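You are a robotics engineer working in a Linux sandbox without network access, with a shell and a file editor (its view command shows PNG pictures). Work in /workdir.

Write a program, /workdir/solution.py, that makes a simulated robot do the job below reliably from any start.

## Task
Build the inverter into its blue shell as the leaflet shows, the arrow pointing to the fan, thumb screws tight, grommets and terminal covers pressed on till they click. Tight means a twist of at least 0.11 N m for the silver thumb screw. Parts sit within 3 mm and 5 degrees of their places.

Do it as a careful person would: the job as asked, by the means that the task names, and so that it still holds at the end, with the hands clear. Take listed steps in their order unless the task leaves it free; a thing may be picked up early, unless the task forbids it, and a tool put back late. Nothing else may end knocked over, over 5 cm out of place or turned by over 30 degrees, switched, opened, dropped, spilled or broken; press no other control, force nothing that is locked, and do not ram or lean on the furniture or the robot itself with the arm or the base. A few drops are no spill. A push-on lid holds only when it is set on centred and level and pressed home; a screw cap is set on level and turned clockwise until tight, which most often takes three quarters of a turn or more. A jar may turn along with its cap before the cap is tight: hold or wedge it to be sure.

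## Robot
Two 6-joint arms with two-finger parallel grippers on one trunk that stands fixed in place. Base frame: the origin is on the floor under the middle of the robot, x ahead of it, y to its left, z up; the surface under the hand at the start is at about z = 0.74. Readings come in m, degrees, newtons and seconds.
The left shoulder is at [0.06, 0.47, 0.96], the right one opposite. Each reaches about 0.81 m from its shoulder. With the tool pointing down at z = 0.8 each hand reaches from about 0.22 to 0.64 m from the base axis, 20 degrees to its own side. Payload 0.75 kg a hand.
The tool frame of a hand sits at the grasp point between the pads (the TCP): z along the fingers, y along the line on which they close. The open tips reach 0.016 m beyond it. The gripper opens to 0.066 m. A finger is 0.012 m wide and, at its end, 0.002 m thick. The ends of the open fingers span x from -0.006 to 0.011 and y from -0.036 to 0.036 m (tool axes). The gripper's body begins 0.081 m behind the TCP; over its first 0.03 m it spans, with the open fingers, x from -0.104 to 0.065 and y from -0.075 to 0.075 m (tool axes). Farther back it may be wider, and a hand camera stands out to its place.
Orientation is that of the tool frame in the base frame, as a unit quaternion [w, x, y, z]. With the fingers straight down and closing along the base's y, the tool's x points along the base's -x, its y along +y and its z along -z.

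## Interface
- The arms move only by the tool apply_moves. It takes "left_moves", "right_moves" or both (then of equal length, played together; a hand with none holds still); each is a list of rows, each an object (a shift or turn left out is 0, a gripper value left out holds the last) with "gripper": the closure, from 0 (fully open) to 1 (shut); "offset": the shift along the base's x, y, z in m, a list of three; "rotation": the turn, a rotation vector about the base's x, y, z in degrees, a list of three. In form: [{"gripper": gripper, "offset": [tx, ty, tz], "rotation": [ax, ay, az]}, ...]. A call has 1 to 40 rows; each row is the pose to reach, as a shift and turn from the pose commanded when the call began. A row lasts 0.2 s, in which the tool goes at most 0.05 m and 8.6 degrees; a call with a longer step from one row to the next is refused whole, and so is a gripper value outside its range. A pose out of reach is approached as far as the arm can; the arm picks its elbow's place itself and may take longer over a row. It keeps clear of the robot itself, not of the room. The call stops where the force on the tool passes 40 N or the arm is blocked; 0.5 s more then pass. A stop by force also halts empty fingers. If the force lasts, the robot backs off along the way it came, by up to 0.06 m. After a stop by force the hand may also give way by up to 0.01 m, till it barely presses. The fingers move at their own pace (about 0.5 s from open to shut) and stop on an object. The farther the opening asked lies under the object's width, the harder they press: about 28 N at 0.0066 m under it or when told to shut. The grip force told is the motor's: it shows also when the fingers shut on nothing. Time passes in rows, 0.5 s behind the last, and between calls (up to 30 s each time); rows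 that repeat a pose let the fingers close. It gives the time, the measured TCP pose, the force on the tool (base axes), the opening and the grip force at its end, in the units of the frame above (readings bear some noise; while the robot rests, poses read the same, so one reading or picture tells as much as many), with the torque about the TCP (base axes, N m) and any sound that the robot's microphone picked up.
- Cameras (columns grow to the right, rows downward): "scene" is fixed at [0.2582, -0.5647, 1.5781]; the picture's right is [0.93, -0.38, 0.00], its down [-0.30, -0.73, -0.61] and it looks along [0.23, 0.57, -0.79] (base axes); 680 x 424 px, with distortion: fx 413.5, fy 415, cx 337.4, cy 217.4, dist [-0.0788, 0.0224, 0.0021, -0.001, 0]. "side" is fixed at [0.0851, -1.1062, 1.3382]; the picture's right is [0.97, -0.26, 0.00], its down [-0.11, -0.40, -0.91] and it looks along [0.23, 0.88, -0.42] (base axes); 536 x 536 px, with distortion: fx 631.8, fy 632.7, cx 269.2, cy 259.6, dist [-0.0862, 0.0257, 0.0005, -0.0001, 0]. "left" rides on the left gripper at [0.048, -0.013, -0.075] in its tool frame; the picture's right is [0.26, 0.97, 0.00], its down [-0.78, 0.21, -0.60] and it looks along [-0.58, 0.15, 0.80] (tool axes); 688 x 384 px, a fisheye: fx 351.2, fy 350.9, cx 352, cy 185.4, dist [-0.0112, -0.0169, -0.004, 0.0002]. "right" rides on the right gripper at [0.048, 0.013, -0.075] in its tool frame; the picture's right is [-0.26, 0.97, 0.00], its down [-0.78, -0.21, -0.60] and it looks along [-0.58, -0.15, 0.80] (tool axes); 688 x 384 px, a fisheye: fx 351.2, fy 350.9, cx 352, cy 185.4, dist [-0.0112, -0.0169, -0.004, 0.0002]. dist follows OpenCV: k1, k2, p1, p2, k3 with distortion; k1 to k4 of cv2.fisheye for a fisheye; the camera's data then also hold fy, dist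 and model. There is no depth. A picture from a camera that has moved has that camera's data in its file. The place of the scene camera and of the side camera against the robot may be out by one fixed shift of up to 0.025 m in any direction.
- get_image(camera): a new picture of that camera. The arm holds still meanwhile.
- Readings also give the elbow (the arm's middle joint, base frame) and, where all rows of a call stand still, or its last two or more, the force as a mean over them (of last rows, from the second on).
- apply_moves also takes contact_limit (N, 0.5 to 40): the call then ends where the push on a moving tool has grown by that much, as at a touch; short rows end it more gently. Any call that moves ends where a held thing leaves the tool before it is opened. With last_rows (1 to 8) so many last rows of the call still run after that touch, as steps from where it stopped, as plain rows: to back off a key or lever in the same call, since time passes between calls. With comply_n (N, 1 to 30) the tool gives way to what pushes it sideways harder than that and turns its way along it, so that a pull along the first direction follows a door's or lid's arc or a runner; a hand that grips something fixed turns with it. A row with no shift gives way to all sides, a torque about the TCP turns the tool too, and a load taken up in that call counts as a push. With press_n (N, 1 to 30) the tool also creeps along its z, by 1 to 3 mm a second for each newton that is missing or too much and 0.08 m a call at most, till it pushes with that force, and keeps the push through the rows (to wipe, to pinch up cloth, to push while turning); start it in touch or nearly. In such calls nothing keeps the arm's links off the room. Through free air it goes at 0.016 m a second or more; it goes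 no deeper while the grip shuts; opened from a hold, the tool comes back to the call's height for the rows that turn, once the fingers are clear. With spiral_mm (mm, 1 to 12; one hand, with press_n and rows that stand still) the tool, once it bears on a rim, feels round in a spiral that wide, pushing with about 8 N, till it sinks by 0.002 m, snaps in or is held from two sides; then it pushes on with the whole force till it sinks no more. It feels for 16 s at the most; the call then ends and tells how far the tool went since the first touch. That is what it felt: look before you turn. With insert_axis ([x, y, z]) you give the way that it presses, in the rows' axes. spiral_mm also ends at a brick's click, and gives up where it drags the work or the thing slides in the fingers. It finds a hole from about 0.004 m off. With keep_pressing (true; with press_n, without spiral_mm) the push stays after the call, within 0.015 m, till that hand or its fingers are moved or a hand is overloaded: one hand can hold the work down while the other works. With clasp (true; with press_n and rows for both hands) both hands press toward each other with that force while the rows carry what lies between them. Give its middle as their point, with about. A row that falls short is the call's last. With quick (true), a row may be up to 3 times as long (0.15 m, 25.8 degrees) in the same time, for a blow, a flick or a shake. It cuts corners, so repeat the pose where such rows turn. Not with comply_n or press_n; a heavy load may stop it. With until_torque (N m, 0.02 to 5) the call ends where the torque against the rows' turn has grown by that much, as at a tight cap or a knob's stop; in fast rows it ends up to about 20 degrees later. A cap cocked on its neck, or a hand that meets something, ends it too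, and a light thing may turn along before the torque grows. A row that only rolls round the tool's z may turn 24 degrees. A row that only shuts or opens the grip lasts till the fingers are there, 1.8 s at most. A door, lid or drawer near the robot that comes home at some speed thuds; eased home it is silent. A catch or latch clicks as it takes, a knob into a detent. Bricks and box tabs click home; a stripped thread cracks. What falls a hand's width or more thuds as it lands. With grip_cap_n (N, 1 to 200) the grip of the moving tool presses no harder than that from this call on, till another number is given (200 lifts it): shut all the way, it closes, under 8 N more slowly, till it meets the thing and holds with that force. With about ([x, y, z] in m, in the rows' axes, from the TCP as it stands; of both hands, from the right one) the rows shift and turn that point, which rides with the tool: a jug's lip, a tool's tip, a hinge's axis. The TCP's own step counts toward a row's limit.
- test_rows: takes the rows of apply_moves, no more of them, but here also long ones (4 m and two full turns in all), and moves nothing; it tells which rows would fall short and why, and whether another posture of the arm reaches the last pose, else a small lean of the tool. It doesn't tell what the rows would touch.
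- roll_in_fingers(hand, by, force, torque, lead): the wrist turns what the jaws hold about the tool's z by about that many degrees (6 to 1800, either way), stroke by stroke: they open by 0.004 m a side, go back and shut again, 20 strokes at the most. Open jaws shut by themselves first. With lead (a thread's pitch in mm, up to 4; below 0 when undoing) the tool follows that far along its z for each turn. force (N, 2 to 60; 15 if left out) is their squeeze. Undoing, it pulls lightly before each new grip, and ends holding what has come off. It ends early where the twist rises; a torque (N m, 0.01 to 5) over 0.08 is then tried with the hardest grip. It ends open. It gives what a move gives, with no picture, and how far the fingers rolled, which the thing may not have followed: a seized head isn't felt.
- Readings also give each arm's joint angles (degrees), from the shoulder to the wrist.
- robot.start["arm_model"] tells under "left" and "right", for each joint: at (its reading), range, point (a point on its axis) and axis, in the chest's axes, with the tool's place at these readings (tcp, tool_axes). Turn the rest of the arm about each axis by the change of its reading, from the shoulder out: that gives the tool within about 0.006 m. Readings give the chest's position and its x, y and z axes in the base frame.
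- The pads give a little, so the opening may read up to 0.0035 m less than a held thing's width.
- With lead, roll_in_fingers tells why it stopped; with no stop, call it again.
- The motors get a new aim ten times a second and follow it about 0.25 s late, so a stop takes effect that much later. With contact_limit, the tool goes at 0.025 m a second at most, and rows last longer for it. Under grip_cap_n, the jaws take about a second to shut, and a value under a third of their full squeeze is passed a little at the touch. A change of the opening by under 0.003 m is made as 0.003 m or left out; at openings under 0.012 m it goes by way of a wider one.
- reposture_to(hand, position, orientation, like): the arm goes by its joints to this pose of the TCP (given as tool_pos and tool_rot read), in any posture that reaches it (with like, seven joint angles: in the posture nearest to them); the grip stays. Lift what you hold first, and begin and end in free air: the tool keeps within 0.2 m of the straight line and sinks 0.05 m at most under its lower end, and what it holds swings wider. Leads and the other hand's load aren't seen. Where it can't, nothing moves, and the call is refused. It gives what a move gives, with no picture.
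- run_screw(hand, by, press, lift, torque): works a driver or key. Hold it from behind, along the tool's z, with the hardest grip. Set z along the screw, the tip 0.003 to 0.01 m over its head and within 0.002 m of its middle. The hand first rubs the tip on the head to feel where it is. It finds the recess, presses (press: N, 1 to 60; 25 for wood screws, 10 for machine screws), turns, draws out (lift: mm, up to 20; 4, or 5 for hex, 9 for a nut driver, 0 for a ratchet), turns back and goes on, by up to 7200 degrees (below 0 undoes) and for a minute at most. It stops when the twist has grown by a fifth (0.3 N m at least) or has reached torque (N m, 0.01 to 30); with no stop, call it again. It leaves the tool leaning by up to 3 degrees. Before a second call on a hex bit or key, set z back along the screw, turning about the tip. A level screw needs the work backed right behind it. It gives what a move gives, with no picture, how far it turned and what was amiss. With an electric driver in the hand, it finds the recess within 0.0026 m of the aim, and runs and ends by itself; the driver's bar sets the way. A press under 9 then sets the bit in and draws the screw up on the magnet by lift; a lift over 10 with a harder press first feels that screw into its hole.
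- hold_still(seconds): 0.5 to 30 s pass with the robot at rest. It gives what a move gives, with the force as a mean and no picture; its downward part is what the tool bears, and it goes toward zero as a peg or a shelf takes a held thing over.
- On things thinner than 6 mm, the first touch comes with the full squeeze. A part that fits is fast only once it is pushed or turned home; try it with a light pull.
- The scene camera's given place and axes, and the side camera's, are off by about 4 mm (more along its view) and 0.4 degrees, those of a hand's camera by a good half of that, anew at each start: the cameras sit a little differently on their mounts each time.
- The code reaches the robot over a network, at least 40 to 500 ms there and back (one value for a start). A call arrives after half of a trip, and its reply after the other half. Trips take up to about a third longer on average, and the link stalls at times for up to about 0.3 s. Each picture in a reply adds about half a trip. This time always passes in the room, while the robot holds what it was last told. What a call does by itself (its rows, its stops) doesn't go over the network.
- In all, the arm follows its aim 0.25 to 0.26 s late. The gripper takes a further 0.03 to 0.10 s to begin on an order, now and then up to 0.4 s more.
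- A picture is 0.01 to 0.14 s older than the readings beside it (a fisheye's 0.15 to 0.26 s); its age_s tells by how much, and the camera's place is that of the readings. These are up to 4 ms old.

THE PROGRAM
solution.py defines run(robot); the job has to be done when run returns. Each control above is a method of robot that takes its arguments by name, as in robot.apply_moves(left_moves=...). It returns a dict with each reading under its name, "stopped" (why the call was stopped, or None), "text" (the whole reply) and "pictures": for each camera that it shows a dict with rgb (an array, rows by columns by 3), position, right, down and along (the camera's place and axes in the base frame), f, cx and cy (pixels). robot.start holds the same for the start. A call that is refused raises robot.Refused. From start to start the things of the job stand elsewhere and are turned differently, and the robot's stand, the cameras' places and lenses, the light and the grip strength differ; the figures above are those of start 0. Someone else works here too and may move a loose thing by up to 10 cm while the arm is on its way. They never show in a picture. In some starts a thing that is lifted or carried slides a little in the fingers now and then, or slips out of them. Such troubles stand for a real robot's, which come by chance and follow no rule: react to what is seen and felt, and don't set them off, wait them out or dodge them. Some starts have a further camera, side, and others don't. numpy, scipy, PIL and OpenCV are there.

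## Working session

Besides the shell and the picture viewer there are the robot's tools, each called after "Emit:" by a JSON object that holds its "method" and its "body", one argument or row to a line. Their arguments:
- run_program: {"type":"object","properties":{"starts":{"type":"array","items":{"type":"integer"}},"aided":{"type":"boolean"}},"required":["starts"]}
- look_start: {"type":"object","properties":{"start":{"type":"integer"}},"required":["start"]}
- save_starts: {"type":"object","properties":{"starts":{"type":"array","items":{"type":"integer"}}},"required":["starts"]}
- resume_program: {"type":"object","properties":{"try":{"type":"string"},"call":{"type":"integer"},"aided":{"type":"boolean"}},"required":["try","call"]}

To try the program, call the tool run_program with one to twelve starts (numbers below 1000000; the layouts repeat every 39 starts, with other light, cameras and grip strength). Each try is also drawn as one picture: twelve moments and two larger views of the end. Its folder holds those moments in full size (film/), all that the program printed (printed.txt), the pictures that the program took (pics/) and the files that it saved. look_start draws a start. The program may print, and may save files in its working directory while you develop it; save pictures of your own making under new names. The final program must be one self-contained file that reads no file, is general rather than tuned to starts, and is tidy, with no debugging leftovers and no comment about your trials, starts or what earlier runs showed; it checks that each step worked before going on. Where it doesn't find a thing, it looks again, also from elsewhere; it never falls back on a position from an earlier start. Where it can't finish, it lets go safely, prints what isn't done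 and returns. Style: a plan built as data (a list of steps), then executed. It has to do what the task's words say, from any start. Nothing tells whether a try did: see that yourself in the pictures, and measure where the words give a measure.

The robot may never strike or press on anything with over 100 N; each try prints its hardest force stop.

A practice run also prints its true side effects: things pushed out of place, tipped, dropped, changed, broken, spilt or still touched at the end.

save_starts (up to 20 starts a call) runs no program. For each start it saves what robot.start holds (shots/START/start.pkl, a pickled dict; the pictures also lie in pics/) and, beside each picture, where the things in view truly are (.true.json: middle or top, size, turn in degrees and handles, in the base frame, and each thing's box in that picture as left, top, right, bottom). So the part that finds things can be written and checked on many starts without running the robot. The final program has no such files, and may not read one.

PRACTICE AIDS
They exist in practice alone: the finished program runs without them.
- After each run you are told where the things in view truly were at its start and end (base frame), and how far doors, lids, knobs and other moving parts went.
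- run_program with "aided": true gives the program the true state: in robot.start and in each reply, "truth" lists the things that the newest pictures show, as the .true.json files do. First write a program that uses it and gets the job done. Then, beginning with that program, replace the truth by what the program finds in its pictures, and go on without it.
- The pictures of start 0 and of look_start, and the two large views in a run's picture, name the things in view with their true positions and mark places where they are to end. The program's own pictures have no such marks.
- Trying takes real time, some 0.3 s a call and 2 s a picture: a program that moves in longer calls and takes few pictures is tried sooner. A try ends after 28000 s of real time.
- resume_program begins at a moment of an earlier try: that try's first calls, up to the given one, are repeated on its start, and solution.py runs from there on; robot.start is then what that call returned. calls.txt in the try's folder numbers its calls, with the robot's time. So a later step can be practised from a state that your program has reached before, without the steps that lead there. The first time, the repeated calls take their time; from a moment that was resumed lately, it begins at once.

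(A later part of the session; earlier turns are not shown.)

```bash
cd /workdir && cat sc.sh && grep -v "^ o\|^ s " runs/037_start2/log.txt | cut -c1-190 | head -150
```

```text
#!/bin/bash
# sc.sh RUN_startS from to : terse log
awk -v p="$2" -v q="$3" '$0~p{f=1} f&&q!=""&&$0~q{print;exit} f' runs/$1/log.txt | grep -v "^ o\|^ s \|CHECKP\|plan$\|  match\|  fit\|  search\|inspect\|  -> \| seek " | sed -E 's/ +/ /g; s/\[ /[/g; s/\. / /g; s/\.\]/]/g; s/ c=[0-9]+ cpu=[0-9]+//; s/== t=/@/; s/ q \[.*//; s/ < (carry_out|run|<module>).*//; s/: the force on the tool.*one//; s/; the commanded pose is now the measured one//; s/\.0 t/ t/g; s/ gap [0-9.]+//; s/ w [0-9.]+$//; s/the thumb screw//; s/-0 /0 /g; s/TRUEOFF/TO/' | cut -c1-${W:-170} | grep -v "${X:-^$}" | head -${4:-200}
resumed /workdir/runs/035_start2/ck0482.pkl
STEP fan end 0
STEP outlet end 0
STEP upper shell 0
CHECKPOINT 482 0
== t=0 c=482 cpu=1 plan
CHECKPOINT 482 0
== t=0 c=482 cpu=4 take scr3[309. -29. 755.] y-120 t2 left tilt 20 w 14.8 q [56.4 55.1 58.1 20.2 67.4 79.6]
  shut 13.5 [-0.  -0.3 -0.3 -0.1  0.3  0. ] scr3[309. -29. 755.] y120 t2 true[310. -31. 755.] y-31.0 t0
  inhand 13.5 [ 0.4 -1.3 -3.2  1.8  0.8  0.1]
== t=933 c=493 cpu=5 bring scr3 to seat [361.2  43.7 809. ] q [  59.8   33.7   89.2  -16.5   43.8 -123.4]
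  aim [-2.  -0.8] inhand [ 0.3 -1.4 -3.2  0.7  1.1  0.1] scr3[349.  42. 829.] y-105 t0 true[352.  40. 833.] y104.0 t2
  entered 0.0099 [-1.3 -0.9  6.5 -1.2  0.4 -0.1] F [ 1.8 -2.9 -1.3] gap 13.5
  sunk True [ 0.9 -0.9  4.3 -0.3  0.  -0.4] F [-3.1  4.6 -1.8] gap 13.5
   TROUBLE ('the thumb screw is not where it was',) @ sight < tighten < secure < carry_out < run < <module> < _run_code < _run_module_as_main
== t=980 c=516 cpu=7 seek scr3
  search thumb screw 
  search thumb screw 0.34/78@0.331,0.009
== t=987 c=520 cpu=8 inspect thumb screw [336.8   5.8 747.4]
  match thumb screw 0.55
  fit [0.51] []
   TROUBLE ('there is no place to look from',) @ look_at < inspect < find < seek < carry_out < run
  -> scr3 lost true[281. 147. 747.] y-41.0 t90
  search thumb screw 0.37/116@0.331,0.009
== t=995 c=524 cpu=10 inspect thumb screw [337.    5.8 747.4]
  match thumb screw 0.52
  fit [0.69] []
  -> scr3[330.  10. 747.] y123 t90 true[328.   7. 756.] y125.0 t88
  sought scr3[330.  10. 747.] y123 t90 true[328.   7. 756.] y125.0 t88
CHECKPOINT 526 998.9
== t=999 c=526 cpu=10 plan
CHECKPOINT 526 998.9
== t=999 c=526 cpu=11 take scr1[ 610. -394.  747.] y-0 t90 right tilt 45 w 14.8 q [  -8.6   61.6   57.8   46.4   75.  -116.7]
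  shut 13.3 [-0.2  0.7  0.4 -0.1 -0.2 -0.2] scr1[ 610. -394.  747.] y180 t90 true[ 608. -397.  747.] y179.0 t90
  inhand 13.3 [-0.2  0.9 -2.2 -2.5 -0.4 -0.1]
== t=1018 c=535 cpu=12 bring scr1 to seat [ 414.9 -151.1  809. ] q [ 60.4  44.   83.  -47.5  75.3 -52.6]
  aim [-1.9 -1.6] inhand [-0.2  1.  -2.6 -1.1 -0.6 -0.1] scr1[ 418. -153.  827.] y-135 t0 true[ 418. -156.  830.] y150.0 t2
  entered 0.0099 [ 0.3 -0.6  7.2  0.4 -0.2 -0.4] F [-1.8 -2.9 -1.8] gap 13.3
  sunk True [-0.6  0.2  5.1 -0.   0.2 -0.3] F [ 3.8  5.7 -2.4] gap 13.3
  head [ 0.3 -0.3  7. ] TRUEOFF[ 2.9 -1.9  8.6] y-45 t0
  wind 280 0.080 0.010 gap 13.5 F [5.5 4.4 0.6]
  head [-0.2 -0.7  6.9] TRUEOFF[ 3.6 -3.1  8.6] y35 t0
  wind 280 0.010 0.040 gap 13.3 F [4.7 3.7 0. ]
  head [-1.4 -1.1  7.3] TRUEOFF[ 4.5 -3.4  8.6] y24 t5
  wind 255 -0.010 0.030 gap 13.3 F [-1.4 -0.4  0.3]
   TROUBLE ('the thumb screw is not to be seen in its hole',) @ take_head < tighten < secure < carry_out < run < <module>
   TROUBLE ('the thumb screw is not where it was',) @ sight < tighten < secure < carry_out < run < <module> < _run_code < _run_module_as_main
== t=1140 c=606 cpu=18 seek scr1
  search thumb screw 0.69/131@0.394,-0.167
== t=1143 c=608 cpu=18 inspect thumb screw [ 387.8 -165.3  747.4]
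  match thumb screw 0.91
  fit [0.57] []
  -> scr1[ 390. -165.  747.] y79 t90 true[ 390. -168.  747.] y-105.0 t90
  sought scr1[ 390. -165.  747.] y79 t90 true[ 390. -168.  747.] y-105.0 t90
CHECKPOINT 610 1145.8
== t=1146 c=610 cpu=19 plan
CHECKPOINT 610 1145.8
== t=1146 c=610 cpu=20 take scr0[280. 148. 747.] y-132 t90 left tilt 90 w 14.8 q [ 55.6  28.7 112.2   1.4  37.7  13.1]
  shut 13.5 [ 1.1 -0.7  0.1 -0.1  0.3 -0.1] scr0[280. 148. 747.] y48 t90 true[281. 147. 747.] y-41.0 t90
  inhand 13.5 [ 0.2 -0.1 -0.3  4.1 -0.6  0.1]
== t=1170 c=621 cpu=21 bring scr0 to bench [610.  405.  747.4] q [  5.4  54.4  60.1   5.9  63.9 -87.4]
  entered 0.0 [ 1.5 -0.2 -1.6  0.4  0.2 -0.5] F [-2.1  0.   0.4] gap 13.5
  sunk True [ 1.6  1.  -2.  -1.   0.1 -0.5] F [-2.1  0.   0.4] gap 13.5
== t=1188 c=632 cpu=21 seek scr0
  search thumb screw 0.95/190@0.609,0.406
== t=1190 c=634 cpu=21 inspect thumb screw [610.8 399.8 747.4]
  match thumb screw 0.94
  fit [0.47] []
  -> scr0[610. 399. 747.] y-161 t90 true[614. 393. 747.] y180.0 t90
  sought scr0[610. 399. 747.] y-161 t90 true[614. 393. 747.] y180.0 t90
== t=1192 c=636 cpu=22 take scr0[610. 399. 747.] y-161 t90 left tilt 45 w 14.8 q [  -8.8   52.4   77.8   58.    55.  -115.9]
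   TROUBLE ('the thumb screw lies otherwise than it seemed',) @ close_in < pick < fetch < carry_out
CHECKPOINT 641 1206.0
== t=1206 c=641 cpu=22 plan
CHECKPOINT 641 1206.0
== t=1206 c=641 cpu=23 take scr0[609. 399. 747.] y-3 t90 left tilt 45 w 14.8 q [  -8.6   64.    52.8   46.2   77.7 -117.4]
  shut 13.4 [-0.3  0.5  0.3  0.1 -0.1 -0.3] scr0[609. 399. 747.] y-3 t90 true[614. 393. 747.] y180.0 t90
  inhand 13.4 [ 0.   0.2 -2.1 -0.9  0.1  0. ]
== t=1229 c=653 cpu=24 bring scr0 to seat [434.   66.1 809. ] q [ 63.3  52.1  65.4 -46.3  72.8 -67.1]
  aim [-2.2  0.7] inhand [ 0.2  0.9 -3.9  0.9  0.6  0.1] scr0[442.  69. 827.] y-59 t0 true[442.  65. 829.] y-164.0 t3
  entered 0.0099 [-0.3  0.1  6.7  0.8  0.8  0.8] F [ 1.7 -1.9 -2. ] gap 13.3
  rub 1 from 6.6 [-0.7  0.5  4.1  0.1  0.3 -0.3] F [-1.6  4.6  3.8] gap 13.3
  sunk True [-0.7  0.6  4.   0.2  0.1 -0.2] F [-1.6  4.6  3.8] gap 13.3
   TROUBLE ('the thumb screw is not where it was',) @ sight < tighten < secure < carry_out < run < <module> < _run_code < _run_module_as_main
== t=1296 c=691 cpu=27 seek scr0
  search thumb screw 
  search thumb screw 
  search thumb screw 
  search thumb screw 
  search thumb screw 0.73/213@0.490,0.385 0.29/75@0.350,0.444 0.00/0@0.729,-0.296
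== t=1374 c=736 cpu=35 inspect thumb screw [483.6 386.5 747.4]
  match thumb screw 0.73
  fit [0.41] []
  -> scr0[473. 382. 747.] y-74 t90 true[386. 107. 747.] y177.0 t90
  sought scr0[473. 382. 747.] y-74 t90 true[386. 107. 747.] y177.0 t90
CHECKPOINT 739 1384.1
== t=1384 c=739 cpu=35 plan
CHECKPOINT 739 1384.1
== t=1384 c=739 cpu=36 take scr2[384. 110. 747.] y86 t90 left tilt -110 w 14.8 q [ 53.5  37.3  97.9 -25.8  33.4  70.7]
  shut 13.5 [-0.8  0.4 -0.1  0.1  0.2 -0.1] scr2[384. 110. 747.] y86 t90 true[386. 107. 747.] y177.0 t90
  inhand 13.5 [ 0.2 -1.4  1.9 -1.6  1.6 -0.1]
== t=1401 c=748 cpu=38 bring scr2 to bench [610.  405.  747.4] q [ 13.1  57.8  54.9 -17.1  70.6 108.1]
  entered 0.0 [ 2.2 -2.5  1.   0.2 -0.2  0.4] F [ 7.2  0.2 -1.6] gap 13.5
  sunk True [ 1.5 -2.3 -0.6 -0.  -0.1  0.4] F [ 6.2 -1.8 -2.2] gap 13.5
== t=1419 c=759 cpu=38 seek scr2
  search thumb screw 0.94/197@0.608,0.403
== t=1422 c=761 cpu=38 inspect thumb screw [610.  397.  747.4]
  match thumb screw 0.95
  fit [0.51] []
  -> scr2[612. 396. 747.] y178 t90 true[613. 391. 747.] y-1.0 t90
  sought scr2[612. 396. 747.] y178 t90 true[613. 391. 747.] y-1.0 t90
== t=1424 c=763 cpu=39 take scr2[612. 396. 747.] y178 t90 left tilt 45 w 14.8 q [  -8.3   63.5   53.7   46.8   75.9 -116.4]
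  shut 13.3 [0.7 1.1 0.2 0.2 0.3 0.4] scr2[611. 391. 747.] y-4 t90 true[613. 391. 747.] y-1.0 t90
  inhand 13.3 [ 0.3 -0.1  0.7 -5.   0.1  0.1]
== t=1447 c=775 cpu=39 bring scr2 to seat [433.5  66.1 809. ] q [29.6 50.6 71.8 56.5 67.9 64.6]
  aim [ 1.6 -1.5] inhand [ 0.2 -0.2  1.2 -0.8  0.   0.1] scr2[432.  62. 830.] y151 t0 true[434.  59. 831.] y75.0 t1
  entered 0.0099 [ 0.  -0.2  7.9  0.  -0.8  0. ] F [ 2.7 -2.5 -0.3] gap 13.3
  sunk True [ 1.2  0.9  4.4  0.4 -0.2  0. ] F [ 6.7 -4.1 -1.9] gap 13.3
  head [ 0.3 -0.2  2.7] TRUEOFF[-0.4  0.3  5.6] y-31 t0
  wind 279 0.080 -0.020 gap 13.3 F [-1.9  1.4  0. ]
  head [ 0.4 -0.1  2.6] TRUEOFF[ 0.3 -0.9  4.6] y-39 t0
  wind 279 0.040 -0.010 gap 13.4 F [ 3.  -3.4 -0.2]
  head [0.8 0.1 2.2] TRUEOFF[-0.1  1.3  4.6] y44 t0
  wind 255 0.060 0.020 gap 13.3 F [ 6.1 -6.6  1. ]
  head [ 0.5 -0.2  0.9] TRUEOFF[ 0.2 -0.8  3.6] y-34 t0
  wind 280 0.010 0.080 gap 13.3 F [ 6.1 -8.6  1.4]
  head [0.6 0.  0.9] TRUEOFF[0.5 0.2 3.6] y-41 t0
  wind 280 0.000 0.060 gap 13.5 F [-0.8 -0.3  1.1]
  head [1.1 0.  0.9] TRUEOFF[0.5 0.2 2.6] y41 t0
  wind 280 0.090 0.050 gap 13.5 F [-8.9  8.6 -0.4]
  head [1.5 0.2 0.7] TRUEOFF[-1.1 -1.3  2.6] y30 t0
  wind 279 0.010 0.020 gap 13.3 F [-0.4 -1.3  0.9]
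  head [ 1.8  0.1 -0.2] TRUEOFF[ 0.2 -0.6  1.6] y21 t0
  wind 279 0.030 0.140 gap 13.5 F [-4.7  4.7 -0.2]
   TROUBLE ('the thumb screw is not to be seen in its hole',) @ take_head < tighten < secure < carry_out < run < <module>
FAILED thumb screw enough
STEP thumb screw 1644
CHECKPOINT 900 1644.4
== t=1644 c=900 cpu=49 plan
== t=1644 c=900 cpu=53 take scr1[ 390. -164.  747.] y79 t90 right tilt 115 w 0 q [ 37.2  29.6 117.5  47.   14.9 109.8]
  shut 21.5 [ 1.1 -0.2  0.5  0.   0.1 -0.3] scr1[ 390. -165.  747.] y78 t90 true[ 390. -168.  747.] y-105.0 t90
  inhand 21.5 [ 0.1 -1.2  0.1  0.7 -1.   0.1]
== t=1671 c=912 cpu=54 bring scr1 to bench [ 260.  -155.   747.4] q [ 59.8  42.1  90.2  -6.2  72.8 -12.8]
   !! 1679.1 right hand out of reach, approached as far as the arm can: row 35 (row 35: the arm would meet the robot's body; short by 0.005 m and 0.0 degrees)
   TROUBLE ("the right hand was kept back by the robot's own limits",) @ play < steer < go < travel < approach < insert < shift_part < set_aside
== t=1679 c=913 cpu=55 bring scr1 to bench [ 396.7 -165.8  747.4] q [ 37.2  29.3 117.8  47.1  14.6 108.6]
   TROUBLE ('the right hand has no free way',) @ route < go < travel < approach < insert < put_back < clear_away < carry_out
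   !! 1682.5 heard: thud
  result scr1 True [ 1.5 -0.  -2.9  0.  -0.3  0. ] true[326.   6. 756.] y129.0 t90
CHECKPOINT 921 1693.8
```

```bash
cd /workdir && sed -n 8,34p runs/037_start2/log.txt | cut -c1-200; cat see.py; sed -n 60,111p src/e_parts.py
```

```text
== t=0 c=482 cpu=4 take scr3[309. -29. 755.] y-120 t2 left tilt 20 w 14.8 q [56.4 55.1 58.1 20.2 67.4 79.6]
 o147 l scr3:1.00/0.3 low:0.45/0.7 strip:0.99/0.5 gro1:0.98/0.4 | 
 o148 l scr3:0.75/0.1 low:0.92/0.4 strip:1.00/0.3 gro1:0.98/0.2 | 
 s n=1 left=0.62 [ 0.6 -0.  -0.4 -0.1  0.1 -0. ]
  shut 13.5 [-0.  -0.3 -0.3 -0.1  0.3  0. ] scr3[309. -29. 755.] y120 t2 true[310. -31. 755.] y-31.0 t0
 o149 l scr3:1.00/3.7 low:0.87/0.3 strip:0.98/0.6 gro1:0.98/0.6 | 
  inhand 13.5 [ 0.4 -1.3 -3.2  1.8  0.8  0.1]
== t=933 c=493 cpu=5 bring scr3 to seat [361.2  43.7 809. ] q [  59.8   33.7   89.2  -16.5   43.8 -123.4]
 o150 l scr3:0.96/0.2 low:0.96/0.8 strip:0.95/1.0 liner:0.83/1.5 scr2:0.69/0.6 gro2:0.98/0.7 | gro3:0.32(91)
 o151 l scr3:0.91/0.0 low:0.95/0.5 strip:0.97/0.5 scr2:0.74/0.6 gro2:0.87/0.5 | gro3:0.27(90)
  aim [-2.  -0.8] inhand [ 0.3 -1.4 -3.2  0.7  1.1  0.1] scr3[349.  42. 829.] y-105 t0 true[352.  40. 833.] y104.0 t2
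 o152 l scr3:1.00/0.1 | 
 s n=1 left=1.05 [ 0.1  0.2  2.1 -0.5  0.1 -0.6]
 o153 l scr3:1.00/0.1 | 
 s n=2 left=0.98 [ 0.2  0.6  2.2 -0.8 -0.1 -0.1]
  entered 0.0099 [-1.3 -0.9  6.5 -1.2  0.4 -0.1] F [ 1.8 -2.9 -1.3] gap 13.5
 o154 l scr3:0.95/0.0 | 
  sunk True [ 0.9 -0.9  4.3 -0.3  0.  -0.4] F [-3.1  4.6 -1.8] gap 13.5
 o155 l low:0.87/1.4 strip:0.84/1.3 scr2:0.46/1.4 gro2:0.99/1.5 | scr3:0.25(60)
   TROUBLE ('the thumb screw is not where it was',) @ sight < tighten < secure < carry_out < run < <module> < _run_code < _run_module_as_main
 o156 r low:0.85/0.5 strip:0.96/0.9 rack:0.64/0.3 fan:0.92/0.5 gro1:0.98/1.1 | 
== t=980 c=516 cpu=7 seek scr3
 o157 r low:0.93/0.7 strip:0.94/0.8 liner:0.79/0.4 scr2:0.69/0.6 | 
  search thumb screw 
 o158 r low:0.97/0.9 strip:0.97/0.9 scr2:0.58/0.8 gro1:0.99/1.2 | 
  search thumb screw 0.34/78@0.331,0.009
== t=987 c=520 cpu=8 inspect thumb screw [336.8   5.8 747.4]
"""see.py RUN n n n ... [z=scale] [c=x0,y0,x1,y1] [b] -> v/see.png"""
from dev import *
a=sys.argv[2:]; opt=dict(x.split('=') for x in a if '=' in x); z=float(opt.get('z',1)); ims=[]; run=sys.argv[1]
for x in a:
    if ':' in x: run,x=x.split(':')
    if not x.isdigit(): continue
    v=ob(run,int(x)); im=drawn(v,z,'b' in a)
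    if 'c' in opt: x0,y0,x1,y1=[int(float(c)*z) for c in opt['c'].split(',')]; im=np.ascontiguousarray(im[y0:y1,x0:x1])
    cv2.putText(im,f'{v.n} {v.note[:24]}',(4,14),0,.45,(255,255,255),1); ims.append(im)
k=max(1,min(len(ims),1500//ims[0].shape[1])); ims+=[ims[0]*0]*(-len(ims)%k); cv2.imwrite('v/see.png',np.vstack([np.hstack(ims[i:i+k]) for i in range(0,len(ims),k)]))
    solids += [box((-73, 73), (y - 0.8, y + 0.8), (30.9, 42), "blue") for y in (-20, -12, -4, 4, 12, 20)]
    solids += [lathe((a * 101, b * 37.5, 0), [(30.9, 2.6), (31, 2.6)], "any", sides=12) for a, b in CORNERS]
    return Shape(solids, 2.0)


def fan_end():
    """Origin in the middle of the plate's lower edge; +y is inward, the red terminal at +x."""
    solids = [box((-42.5, 42.5), (-1, 1), (0, 55), "black"), box((-19.4, 19.4), (1, 14.4), (5, 42.3), "black"),
              lathe((0, 0, 22), [(-2.2, 18), (-1, 18)], "any", axis=1, sides=12, drawn=False)]
    for x, paint in ((27.1, "red"), (-27.1, "black")):
        solids += [lathe((x, 0, 42), [(-1, 7.1), (-22.5, 6.8), (-24, 5.3)], paint, axis=1, sides=16, crease=60),
                   lathe((x, 0, 42), [(1, 4.3), (8.8, 4.3)], "brass", axis=1, sides=8, crease=60)]
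    return Shape(solids, 1.5)


def outlet_end():
    """Origin in the middle of the plate's lower edge; +y is inward."""
    return Shape([box((-42.5, 42.5), (-1, 1), (0, 55), "black"), box((-33.1, 20.1), (-5.5, -1), (2.7, 49.1), "black"),
                  box((-30.8, -9.4), (1, 18.6), (5.3, 45.9), "black"), box((-3.7, 17.6), (1, 18.6), (5.3, 45.9), "black"),
                  box((22.6, 30), (-4.4, -1), (28.5, 45.4), "red"), box((22.1, 30.5), (1, 5.9), (28.5, 45.4), "black")], 1.5)


def circuit_board():
    """Origin on the bench under the middle; the heat sink is at -x, +y."""
    solids = [box((-84, 84), (-41.1, 41.1), (1.5, 3.1), "green"), box((-54.9, 10.9), (18.85, 40.8), (27.3, 47.5), "white"),
              box((-54.9, 10.9), (18.85, 22), (3.1, 27.3), "white", drawn=False),
              box((-44.4, -0.7), (-10.3, 4), (47.1, 47.4), "yellow"), box((-44.1, -1), (-10.3, 4), (3.1, 47.1), "black", drawn=False),
              box((-44.4, -44.1), (-10.3, 4), (7, 47.4), "yellow"), box((-1, -0.7), (-10.3, 4), (7, 47.4), "yellow"),
              box((-35.4, -9.7), (-17.3, 12), (10, 39.4), "any", drawn=False), box((16, 74), (-41, -36), (3.1, 22), "any", drawn=False),
              lathe((74.5, -15.7, 21.9), [(-7.4, 14.2), (-3.4, 18.2), (3.4, 18.2), (7.4, 14.2)], "copper", axis=0, sides=14, crease=90),
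              box((55.7, 78.9), (5, 13.8), (3.1, 23.4), "red")]
    for x, y, radius, top in ((4, -31.1, 7, 38.3), (-66.3, -17.5, 5.7, 29.5), (-66.3, -0.2, 5.7, 29.5)):
        solids += [lathe((x, y, 0), [(3.1, radius + 0.6), (top - 0.1, radius + 0.6)], "black", sides=12, drawn=False),
                   lathe((x, y, 0), [(top - 0.1, radius), (top, radius)], "white", sides=12)]
    return Shape(solids, 2.0)


def liner():
    return Shape([box((-83.5, 83.5), (-34, 34), (0, 1), "pale")]
                 + [box((-83.5, 83.5), (a * 33.2, a * 34), (1, 4), "pale") for a in (1, -1)], 2.0)


def pad():
    return Shape([box((-30, 30), (-10, 10), (-1.5, 1.5), "pink")], 1.5)


def grommet():
    """Origin in the middle of the head, the peg along -z. So it is with the screw and the covers."""
    return Shape([lathe((0, 0, 0), [(-4.3, 7.5), (4.3, 7.5)], "black"), lathe((0, 0, 0), [(-12.7, 3.6), (-4.3, 3.6)], "black", sides=12),
                  lathe((0, 0, 0), [(4.3, 3.05), (4.5, 3.05)], "brass", sides=16)], 1.0)
```

```bash
cd /workdir && python see.py 037_start2 151 152 153 154 155 z=2 c=190,40,560,340 && sed -n 40,60p src/e_parts.py
```

```text
def lower_shell():
    """Origin under the middle; the arrow lies on the flange at -y and points to -x."""
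    solids = [box((-118, 118), (-46, 46), (0, 2), "blue"), box((-48.1, 8.3), (-68.1, -51.8), (8.5, 8.6), "yellow")]
    for a in (1, -1):
        solids += [box((-118, 118), (a * 43, a * 46), (0, 29.6), "blue"), box((-95, 95), (a * 46, a * 72), (0, 8.5), "blue"),
                   box((-85, 85), (a * 36.2, a * 43), (0, 4.9), "blue"), box((a * 85, a * 87.7), (-43, 43), (0, 10.1), "blue")]
    for a, b in CORNERS:
        solids += [lathe((a * 101, b * 37.5, 0), [(2, 4.27), (58.8, 4.27)], "any", sides=12),
                   lathe((a * 101, b * 37.5, 0), [(58.8, 4.27), (59, 4.27)], "brass", sides=12),
                   lathe((a * 101, b * 37.5, 0), [(59, 2.0), (59.1, 2.0)], "any", sides=12),
                   lathe((a * 70, b * 61, 0), [(8.5, 4.0), (8.6, 4.0)], "any", sides=12),
                   box((a * 115.5, a * 118), (b * 39.9, b * 43), (0, 29.6), "blue"),
                   box((a * 107.7, a * 110.3), (b * 39.9, b * 43), (0, 29.6), "blue")]
    return Shape(solids, 2.0)


def upper_shell():
    solids = [box((-118, 118), (-46, 46), (28.9, 30.9), "blue")]
    solids += [box((-118, 118), (a * 43, a * 46), (0, 28.9), "blue") for a in (1, -1)]
    solids += [box((-73, 73), (y - 0.8, y + 0.8), (30.9, 42), "blue") for y in (-20, -12, -4, 4, 12, 20)]
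```

View /workdir/v/see.png

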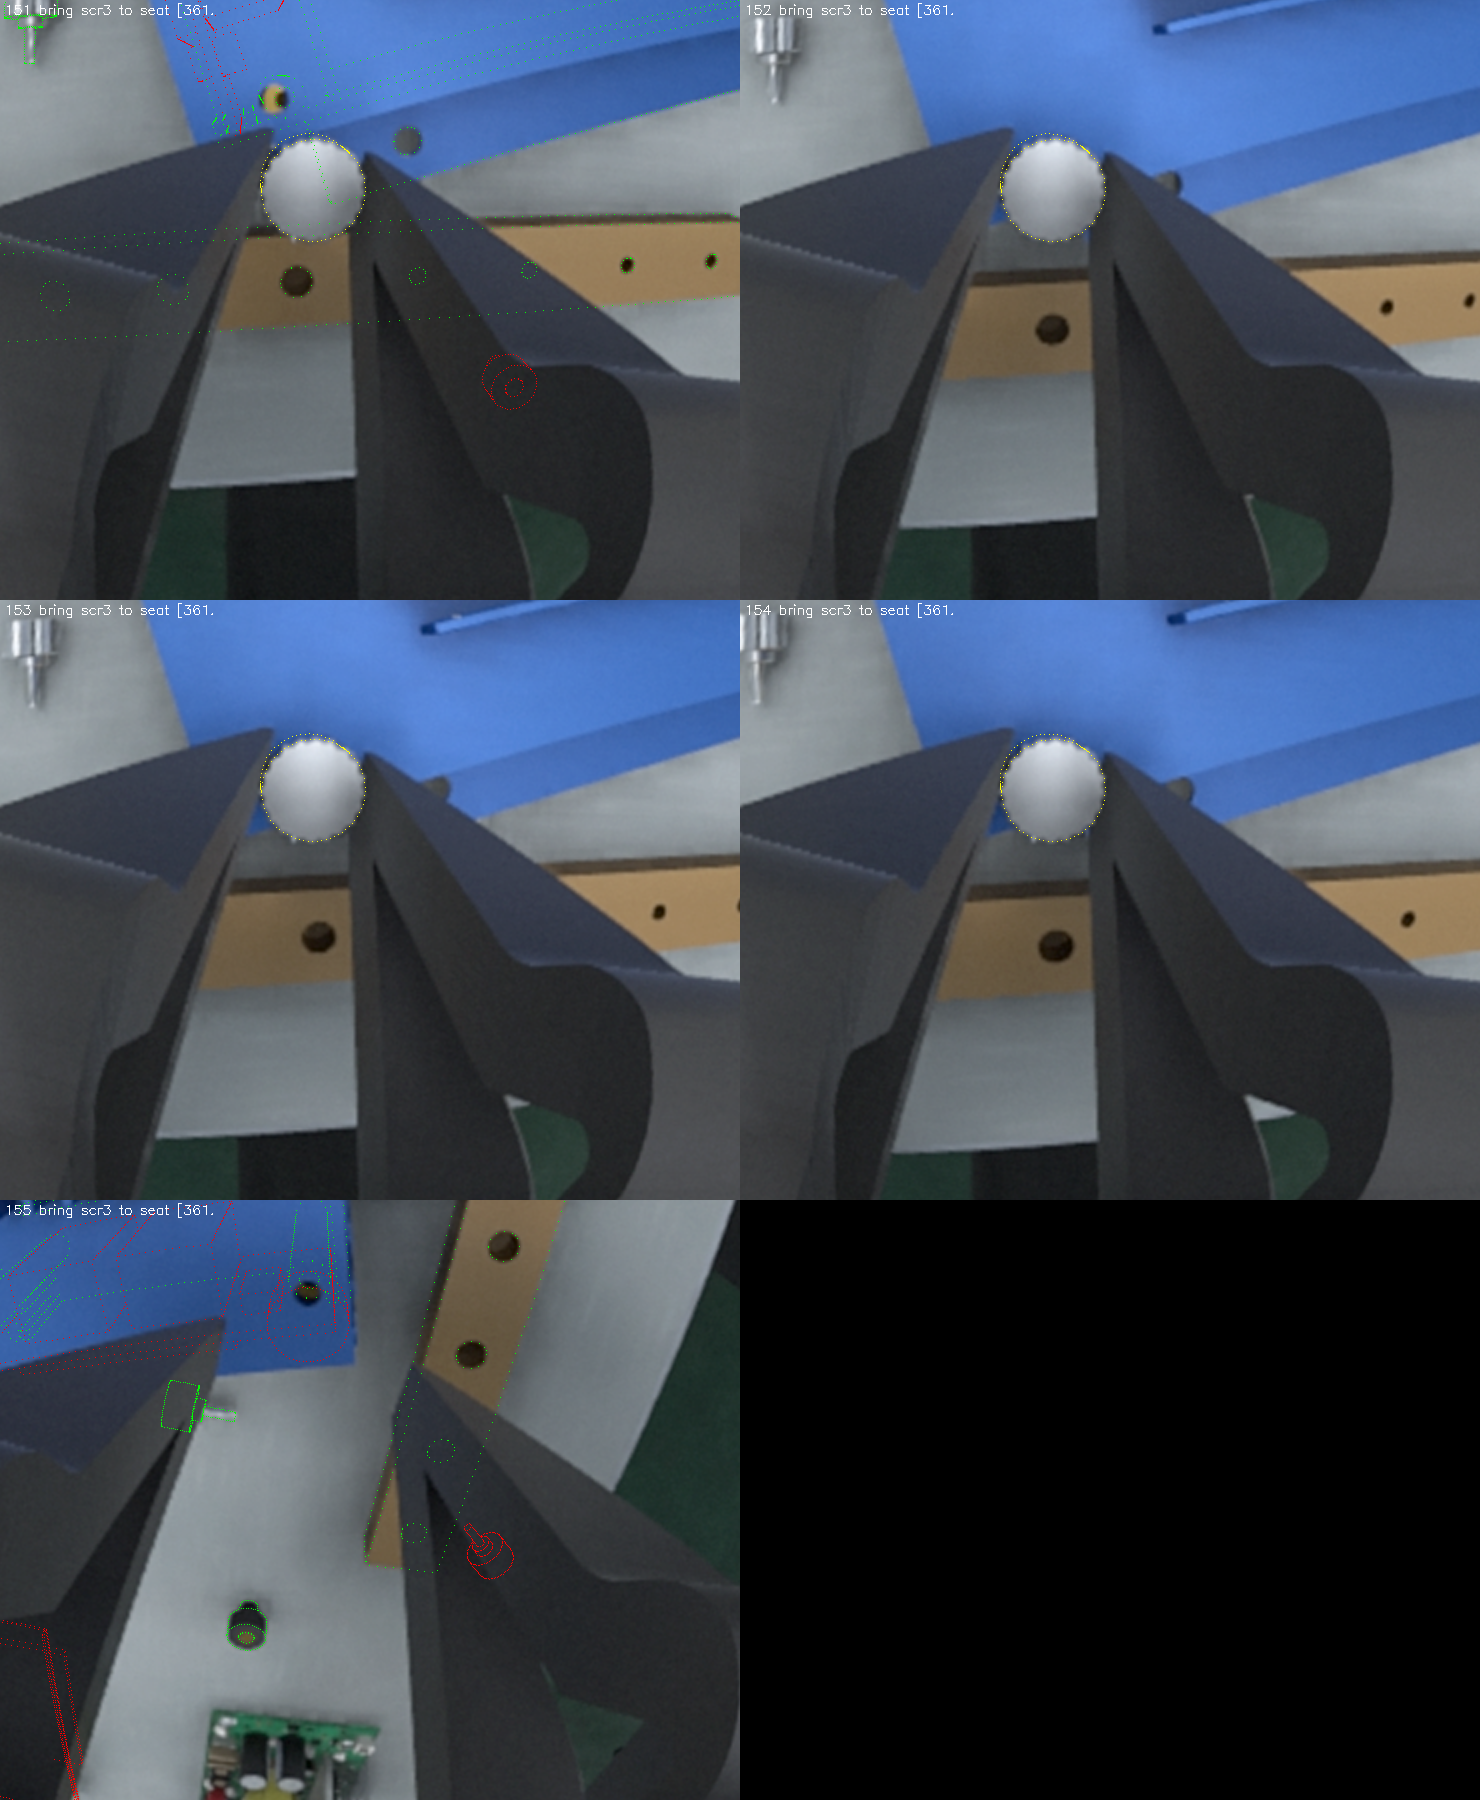

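```bash
cd /workdir && grep -n "head\|^ o\|wind" runs/037_start2/log.txt | awk -F: '$1>235' | cut -c1-130 | sed -n 1,40p; cat src/d_fit.py; grep -n -A14 "^class Face" src/b_model.py
```

```text
236: o245 l scr2:0.75/1.0 low:0.87/0.3 strip:0.97/0.5 liner:0.95/0.6 gro1:0.93/0.5 gro2:0.85/0.6 | stand:0.00(34) scr3:0.35(31)
237: o246 l scr2:0.73/0.9 low:0.83/0.6 strip:0.98/0.6 liner:0.87/0.3 gro1:0.92/0.6 gro2:0.79/0.5 | stand:0.00(34)
238: o247 l low:0.80/0.2 scr2:0.82/0.3 strip:0.94/0.2 liner:0.86/0.1 gro1:0.81/0.2 gro2:0.85/0.1 | stand:0.00(34)
240:  head [ 0.3 -0.2  2.7] TRUEOFF[-0.4  0.3  5.6] y-31 t0
241:  wind 279 0.080 -0.020 gap 13.3 F [-1.9  1.4  0. ]
242: o248 l low:0.84/0.6 scr2:0.67/0.3 strip:0.91/0.7 liner:0.85/0.8 gro1:0.85/0.9 gro2:0.91/0.8 | stand:0.00(19)
244:  head [ 0.4 -0.1  2.6] TRUEOFF[ 0.3 -0.9  4.6] y-39 t0
245:  wind 279 0.040 -0.010 gap 13.4 F [ 3.  -3.4 -0.2]
246: o249 l low:0.76/0.6 strip:0.94/0.8 liner:0.82/1.2 gro1:0.83/0.8 gro2:0.84/1.2 | scr2:0.48(60) stand:0.00(26)
247: o250 l low:0.92/1.5 scr2:0.67/1.4 strip:0.93/1.3 liner:0.84/1.8 stand:0.77/2.0 gro0:0.97/1.3 | 
249:  head [0.8 0.1 2.2] TRUEOFF[-0.1  1.3  4.6] y44 t0
250:  wind 255 0.060 0.020 gap 13.3 F [ 6.1 -6.6  1. ]
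251: o251 l low:0.83/1.0 scr2:0.72/2.6 strip:0.94/1.1 liner:0.91/1.4 gro1:0.85/1.4 gro2:0.81/1.1 | stand:0.00(34)
253:  head [ 0.5 -0.2  0.9] TRUEOFF[ 0.2 -0.8  3.6] y-34 t0
254:  wind 280 0.010 0.080 gap 13.3 F [ 6.1 -8.6  1.4]
255: o252 l low:0.84/0.2 scr2:0.68/0.7 strip:0.94/0.8 liner:0.90/1.5 gro1:0.85/1.0 gro2:0.92/1.1 | stand:0.00(34)
257:  head [0.6 0.  0.9] TRUEOFF[0.5 0.2 3.6] y-41 t0
258:  wind 280 0.000 0.060 gap 13.5 F [-0.8 -0.3  1.1]
259: o253 l low:0.83/0.7 scr2:0.73/1.7 strip:0.80/0.8 liner:0.92/1.2 gro2:0.94/1.1 | stand:0.00(34) gro1:0.35(81)
261:  head [1.1 0.  0.9] TRUEOFF[0.5 0.2 2.6] y41 t0
262:  wind 280 0.090 0.050 gap 13.5 F [-8.9  8.6 -0.4]
263: o254 l low:0.76/2.0 scr2:0.63/2.1 liner:0.93/0.7 gro2:0.94/1.0 | strip:0.25(83) stand:0.00(34) gro1:0.06(94)
265:  head [1.5 0.2 0.7] TRUEOFF[-1.1 -1.3  2.6] y30 t0
266:  wind 279 0.010 0.020 gap 13.3 F [-0.4 -1.3  0.9]
267: o255 l low:0.76/1.8 scr2:0.83/2.4 liner:0.77/1.3 gro2:0.96/1.3 | strip:0.08(91) stand:0.00(34) gro1:0.08(110)
269:  head [ 1.8  0.1 -0.2] TRUEOFF[ 0.2 -0.6  1.6] y21 t0
270:  wind 279 0.030 0.140 gap 13.5 F [-4.7  4.7 -0.2]
271: o256 l low:0.92/2.8 liner:0.88/0.6 stand:0.58/0.7 gro2:0.92/0.7 | scr2:0.43(60)
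272: o257 l low:0.54/0.8 liner:0.87/1.0 stand:0.95/1.0 out:0.41/0.7 pad:0.55/1.0 gro0:0.94/0.6 | scr2:0.40(60)
273: o258 l low:0.51/0.4 strip:0.91/0.2 liner:0.84/0.4 stand:1.00/0.5 out:0.38/0.3 gro0:0.96/0.4 | scr2:0.52(60)
274:   TROUBLE ('the thumb screw is not to be seen in its hole',) @ take_head < tighten < secure < carry_out < run < <module>
280: o259 r scr1:0.70/0.9 low:0.79/4.2 strip:0.91/0.9 rack:1.00/1.3 gro1:0.87/0.8 | 
281: o260 r scr1:0.59/0.6 low:0.50/1.0 strip:0.89/1.5 rack:1.00/0.5 gro1:0.79/1.4 | 
284: o261 r scr1:0.48/1.0 low:0.58/0.8 strip:0.98/0.8 rack:1.00/0.7 gro1:0.91/0.7 | fan:0.00(15)
292: o262 r scr1:0.53/3.3 strip:0.96/0.3 rack:0.91/0.1 gro1:0.93/0.2 | gro3:0.30(112)
294: o263 r low:0.70/4.0 strip:0.55/2.4 rack:0.59/3.7 fan:0.31/4.2 | scr2:0.47(60) scr3:0.15(100) gro1:0.16(49) gro3:0.00(67)
298: o264 r low:0.80/2.3 strip:0.57/1.9 rack:0.52/1.8 | scr1:0.20(157) gro3:0.21(33)
300: o265 r low:0.81/2.3 strip:0.93/1.6 fan:0.43/2.1 | scr3:0.20(99)
302: o266 r low:0.86/1.1 strip:0.85/0.4 rack:0.64/1.5 fan:0.65/1.3 gro1:0.98/0.2 gro3:0.74/0.7 | 
304: o267 r low:0.77/0.6 strip:0.98/0.7 rack:0.53/1.0 fan:0.65/0.7 | gro3:0.09(43)


# ---------------------------------------------------------------- fitting a shape to a picture

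Edges = namedtuple("Edges", "points normals targets weights bold")
Fit = namedtuple("Fit", "T cover seen spread")


def in_sight(view, P, hidden_by):
    """Which of some points in the camera's frame show in the picture, given (shape, pose) pairs there that may hide them."""
    uv = view.pixels(P)
    seen = (P[:, 2] > 0.01) & ((uv > 3) & (uv < view.size - 4)).all(axis=1)
    for other, T in hidden_by:
        seen &= other.cast(inv(T)[:3, 3], unit(P) @ T[:3, :3])[0] > np.linalg.norm(P, axis=1) - MM
    return seen


def changes(colour):
    """How fast the colour changes along lines of pixels, where that is at a peak, and by what part of a pixel the peak lies off."""
    change = np.linalg.norm(colour[:, 2:] - colour[:, :-2], axis=2)
    before, here, after = change[:, :-2], change[:, 1:-1], change[:, 2:]
    return here * (here >= before) * (here > after), np.clip(0.5 * (after - before) / np.maximum(2 * here - before - after, 1e-6), -0.5, 0.5)


def find_rim(view, face, seen_as, reach, hidden_by=()):
    """Find a face's rim as the first edge that is met from its plain side."""
    P = apply(seen_as, face.rim)
    uv = view.pixels(P)
    along, spokes = (np.roll(uv, -1, axis=0) - np.roll(uv, 1, axis=0)) / 2, uv - uv.mean(axis=0)
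    normals = unit(along[:, ::-1] * (1, -1))
    sizes = (spokes * normals).sum(axis=1)
    normals *= np.sign(sizes)[:, None] * (-1 if face.hole else 1)
    steps = np.arange(-int(np.clip(0.8 * np.abs(sizes).min() + 20 * face.hole, 3, reach + 5)), reach + 4)
    line = uv[:, None] + steps[:, None] * normals[:, None]
    peaks, fine = changes(np.mean([view.sample(view.colour, line + k * along[:, None]) for k in (-1, 0, 1)], axis=0))
    peaks *= peaks > np.maximum(view.grain + 0.02, 0.15 * peaks.max(axis=1, keepdims=True))
    first = np.arange(len(uv)), (peaks > 0).argmax(axis=1)
    targets = uv + (steps[2:-2][first[1]] + fine[first])[:, None] * normals
    keep = in_sight(view, P, hidden_by)
    return Edges(face.rim[keep], normals[keep], targets[keep], np.tanh(peaks[first] / 0.1)[keep], np.ones(keep.sum(), bool))


def find_edges(view, shape, seen_as, reach, hidden_by=()):
    """Search `reach` pixels to both sides of each visible edge of a shape, whose pose in the camera's frame is `seen_as`."""
    eye = inv(seen_as)[:3, 3]
    index = shape.outline(eye)
    P = apply(seen_as, shape.samples[index, :3])
    uv = view.pixels(P)
    along = view.pixels(P + 0.1 * MM * shape.samples[index, 3:6] @ seen_as[:3, :3].T) - uv
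    normals = unit(along[:, ::-1] * (1, -1))
    keep = in_sight(view, P, hidden_by)
    if keep.any():
        keep[keep] = view.sample(view.clear, uv[keep])[0] > 0
    index, uv, normals = index[keep], uv[keep], normals[keep]
    if not len(index):
        return Edges(P[:0], normals, uv, np.zeros(0), np.zeros(0, bool))

    (far_a, a, face_a), (far_b, b, face_b) = (
        shape.cast(eye, view.rays(uv + side * normals) @ seen_as[:3, :3]) for side in (-1.5, 1.5))
    paint_a, paint_b = shape.paints[a], shape.paints[b]
    bold = paint_a != paint_b
    creased = (a >= 0) & ((face_a * face_b).sum(axis=1) < 0.85) & (reach <= 2)
    keep = bold | creased
    index, uv, normals, paint_a, paint_b, bold = (x[keep] for x in (index, uv, normals, paint_a, paint_b, bold))
    if not len(index):
        return Edges(P[:0], normals, uv, np.zeros(0), bold)

    steps = np.arange(-reach - 2, reach + 3)
    line = uv[:, None] + steps[:, None] * normals[:, None]
    faint = shape.paints[0] == "silver"
    colour = np.mean([view.sample(view.colour, line + k * normals[:, None, ::-1] * (1, -1)) for k in ((-2, 0, 2) if faint else (0,))], axis=0)
    clear = view.sample(view.clear, line) > 0
    peaks, fine = changes(colour)
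    score = np.tanh((peaks - 1.5 * view.grain) / 0.05 if faint else peaks / 0.12) * ((peaks > 0) & clear[:, :-4] & clear[:, 4:])
    if faint:
        outward = (np.int8(paint_b == "") - (paint_a == ""))[:, None]
        score *= 1 - 0.6 * np.abs(outward) * view.sample(view.shows("silver"), line[:, 2:-2] + 6 * (outward * normals)[:, None]) / 255
    for paint in set(paint_a[bold]) | set(paint_b[bold]):
        if paint:
            like = likeness(paint, colour)
            for own, other, inner, outer in ((paint_a, paint_b, like[:, :-4], like[:, 4:]), (paint_b, paint_a, like[:, 4:], like[:, :-4])):
                rows = bold & (own == paint)
                score[rows] *= inner[rows]
                rows &= (other == "") & (paint not in ("silver", "any"))
                score[rows] *= 1 - 0.85 * outer[rows]
    best = (score * np.exp(-0.5 * (steps[2:-2] / (reach + 0.5)) ** 2)).argmax(axis=1)
    pick = np.arange(len(index)), best
    targets = uv + (steps[2:-2][best] + fine[pick])[:, None] * normals
    weights = np.where(score[pick] > 0.12, score[pick], 0) * np.where(bold, 1.0, 0.3)
    return Edges(shape.samples[index, :3], normals, targets, weights, bold)


def edge_misfit(view, seen_as, edges):
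    """How far each edge lies off in pixels, and how that changes with a twist of the shape."""
    P = apply(seen_as, edges.points)
    uv = view.pixels(P)
    pull = np.stack([((view.pixels(P + 1e-5 * axis) - uv) * edges.normals).sum(axis=1)
                     for axis in seen_as[:3, :3].T], axis=1) / 1e-5
    return ((edges.targets - uv) * edges.normals).sum(axis=1), np.c_[pull, np.cross(edges.points, pull)]


def fit_shape(view, shape, guess, spread, reaches=(14, 10, 6, 4, 2, 2), hidden_by=(), start=None):
    """Fit a shape's pose (base frame) to a picture, given a guess and its covariance in the shape's frame."""
    to_camera = inv(view.T)
    hidden_by = [(other, to_camera @ T) for other, T in hidden_by]
    expected = to_camera @ guess
    seen_as = expected if start is None else to_camera @ start
    prior = information = np.linalg.inv(spread)
    cover = seen = 0
    for reach in reaches:
        edges = (find_rim if isinstance(shape, Face) else find_edges)(view, shape, seen_as, reach, hidden_by)
        seen = int(edges.bold.sum())
        if (edges.weights > 0).sum() < 6:
            return Fit(view.T @ seen_as, 0.0, seen, spread)
        for scale in (max(0.5, reach / 2), max(0.5, reach / 4), max(0.5, reach / 6)):
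            miss, J = edge_misfit(view, seen_as, edges)
            w = edges.weights / (1 + (miss / scale) ** 2) ** 2 / (1 + scale ** 2)
            information = prior + J.T @ (w[:, None] * J)
            step = np.linalg.solve(information, J.T @ (w * miss) - prior @ twist(inv(expected) @ seen_as))
            seen_as = seen_as @ untwist(step)
        cover = float(((np.abs(miss) < max(1.0, reach / 3)) & (edges.weights > 0) & edges.bold).sum()) / max(seen, 1)
    return Fit(view.T @ seen_as, cover, seen, np.linalg.inv(information))
103:class Face(Shape):
104-    """A plain round face at a height on a thing's z, or a round hole in a plain surface."""
105-
106-    def __init__(self, radius, height, hole=False):
107-        super().__init__([lathe((0, 0, 0), [(height - 0.01, radius), (height, radius)], "any")])
108-        a = np.radians(np.arange(0, 360, 6))
109-        self.rim, self.hole = np.c_[radius * np.cos(a), radius * np.sin(a), np.full(len(a), height)] * MM, hole
110-
111-
112-def joined(things):
113-    """The shape that some things make together, in the frame of the first."""
114-    return Shape([Solid(apply(inv(things[0].pose) @ t.pose, s.corners) / MM, s.paint, s.crease, s.drawn) for t in things for s in t.kind.shape.solids],
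115-                 things[0].shape.spacing / MM)
116-
117-
```

```bash
cd /workdir && python see.py 037_start2 245 246 247 249 253 256 257 258 z=3 c=240,60,480,260 b && cat src/c_view.py | sed -n 1,124p
```

```text
# ---------------------------------------------------------------- pictures

class View:
    """A picture with its lens; `T` is the camera's pose in the base frame. `greys` gathers what grey looks like to that camera."""

    def __init__(self, picture, greys=None):
        self.rgb = picture["rgb"]
        self.some = self.rgb[2::6, 2::6].reshape(-1, 3) + np.float32(1)
        self.greys = [] if greys is None else greys
        if len(self.greys) < 12:
            self.greys.append(unit(self.grey(np.array([0.95, 1.0, 1.02]), 0.14)))
        self.f = np.array([picture["f"], picture.get("fy", picture["f"])])
        self.c = np.array([picture["cx"], picture["cy"]])
        self.dist = np.array(picture.get("dist", np.zeros(5)), float)
        self.fisheye = picture.get("model") == "fisheye"
        self.size = np.array(self.rgb.shape[1::-1])
        axes = np.c_[picture["right"], picture["down"], picture["along"]]
        self.T = pose(picture["position"], Rotation.from_matrix(axes).as_matrix())
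        self.clear, self.paints = np.ones(self.rgb.shape[:2], np.uint8), {}

    def pixels(self, P):
        """Where points given in the camera's frame fall in the picture."""
        k = self.dist
        if self.fisheye:
            r = np.hypot(P[..., 0], P[..., 1]) + 1e-12
            t = np.arctan2(r, P[..., 2])
            u = np.minimum(t, 1.25) ** 2
            bent = t * (1 + u * (k[0] + u * (k[1] + u * (k[2] + u * k[3]))))
            return P[..., :2] * (bent / r)[..., None] * self.f + self.c
        x, y = np.moveaxis(P[..., :2] / np.maximum(P[..., 2:], 1e-3), -1, 0)
        u = np.minimum(x * x + y * y, 1.5)
        g = 1 + u * (k[0] + u * (k[1] + u * k[4]))
        bent = np.stack([x * g + 2 * k[2] * x * y + k[3] * (u + 2 * x * x),
                         y * g + 2 * k[3] * x * y + k[2] * (u + 2 * y * y)], -1)
        return bent * self.f + self.c

    def rays(self, uv):
        """Unit rays in the camera's frame through pixels."""
        K = np.array([[self.f[0], 0, self.c[0]], [0, self.f[1], self.c[1]], [0, 0, 1]])
        undo = cv2.fisheye.undistortPoints if self.fisheye else cv2.undistortPoints
        xy = undo(np.array(uv, float).reshape(-1, 1, 2), K, self.dist).reshape(-1, 2)
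        return unit(np.c_[xy, np.ones(len(xy))])

    def project(self, points):
        return self.pixels(apply(inv(self.T), points))

    def on_level(self, uv, z):
        """Where the rays through pixels meet the level z."""
        rays = self.rays(uv) @ self.T[:3, :3].T
        return self.T[:3, 3] + rays * ((z - self.T[2, 3]) / np.minimum(rays[:, 2:], -1e-3))

    def sample(self, image, uv):
        uv = np.asarray(uv, np.float32)
        uv = uv if uv.ndim == 3 else uv[None]
        return cv2.remap(image, uv[..., 0], uv[..., 1], cv2.INTER_LINEAR)

    def grey(self, cast, tolerance):
        """The colours of the brighter pixels that are grey under a colour cast."""
        some = self.some / cast
        bright = some.mean(axis=1)
        grey = (np.ptp(some, axis=1) < tolerance * bright) & (bright > max(70, 0.5 * np.percentile(bright, 85)))
        return np.vstack([self.some[grey], np.tile(160 * cast, (40, 1))])

    @cached_property
    def colour(self):
        """The picture, smoothed and scaled so that the grey bench is about (1, 1, 1)."""
        cast = np.median(np.vstack(self.greys), axis=0) * np.sqrt(3)
        return cv2.GaussianBlur(self.rgb.astype(np.float32), (0, 0), 0.7) / np.float32(cast * np.median(self.grey(cast, 0.08) / cast))

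    @cached_property
    def light(self):
        return np.log(self.colour.mean(axis=2) + 0.05)

    @cached_property
    def grain(self):
        """By how much the colour of a plain surface changes over two pixels."""
        return np.percentile(np.linalg.norm(self.colour[::5, 2:] - self.colour[::5, :-2], axis=2), 45)

    def shows(self, paint):
        """How well each pixel suits a paint. Bare metal differs from the bench only in its fine glints."""
        if paint not in self.paints:
            like = likeness(paint, self.colour)
            if paint == "silver":
                fine = cv2.GaussianBlur(self.light, (0, 0), 0.6)
                glints = cv2.GaussianBlur(np.abs(fine - cv2.GaussianBlur(fine, (0, 0), 1.6)), (0, 0), 1.2)
                apart = cv2.erode(np.uint8(cv2.GaussianBlur(like * (self.light > -1.05), (0, 0), 1.5) > 0.6) * self.clear, np.ones((7, 7)))
                like = cv2.morphologyEx(np.clip(glints / np.median(glints) / 1.3 - 1.35, 0, 1) * apart, cv2.MORPH_CLOSE, np.ones((5, 5)))
            self.paints[paint] = np.uint8(255 * like)
        return self.paints[paint]


# Each paint: its hue (degrees) and how far that may be off, its range of saturation, its range of brightness.
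PAINTS = {
    "blue": (221, 12, (0.42, 1.0), (0.12, 9.0)),
    "yellow": (52, 13, (0.35, 1.0), (0.55, 9.0)),
    "brass": (42, 12, (0.2, 1.0), (0.15, 9.0)),
    "wood": (30, 8, (0.32, 1.0), (0.15, 9.0)),
    "red": (356, 12, (0.50, 1.0), (0.30, 9.0)),
    "pink": (342, 14, (0.17, 0.62), (0.65, 9.0)),
    "green": (140, 32, (0.28, 1.0), (0.10, 9.0)),
    "pale": (66, 26, (0.08, 0.30), (0.75, 9.0)),
    "silver": (0, 180, (0.0, 0.30), (0.15, 9.0)),
    "white": (0, 180, (0.0, 0.20), (1.05, 9.0)),
    "copper": (26, 8, (0.40, 1.0), (0.3, 9.0)),
    "black": (0, 180, (0.0, 0.42), (0.0, 0.52)),
    "bench": (0, 180, (0.0, 0.11), (0.5, 1.45)),
    "paper": (0, 180, (0.0, 0.22), (1.3, 9.0)),
    "any": (0, 180, (0.0, 1.0), (0.0, 9.0)),
}


def likeness(paint, colour):
    """How well colours (last axis) suit a paint, from 0 to 1."""
    hue, spread, saturation, brightness = PAINTS[paint]
    h, s, v = np.moveaxis(cv2.cvtColor(np.ascontiguousarray(colour, np.float32), cv2.COLOR_RGB2HSV), -1, 0)

    def ramp(x):
        return np.clip(0.5 + x, 0, 1)

    return (ramp((1.5 * spread - np.abs(wrap(h - hue))) / spread)
            * ramp((s - saturation[0]) / (0.5 * saturation[0]) if saturation[0] else 1) * ramp((saturation[1] - s) / 0.15 if saturation[1] < 1 else 1)
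            * ramp((v - brightness[0]) / (0.5 * brightness[0]) if brightness[0] else 1) * ramp((brightness[1] - v) / 0.3))
```

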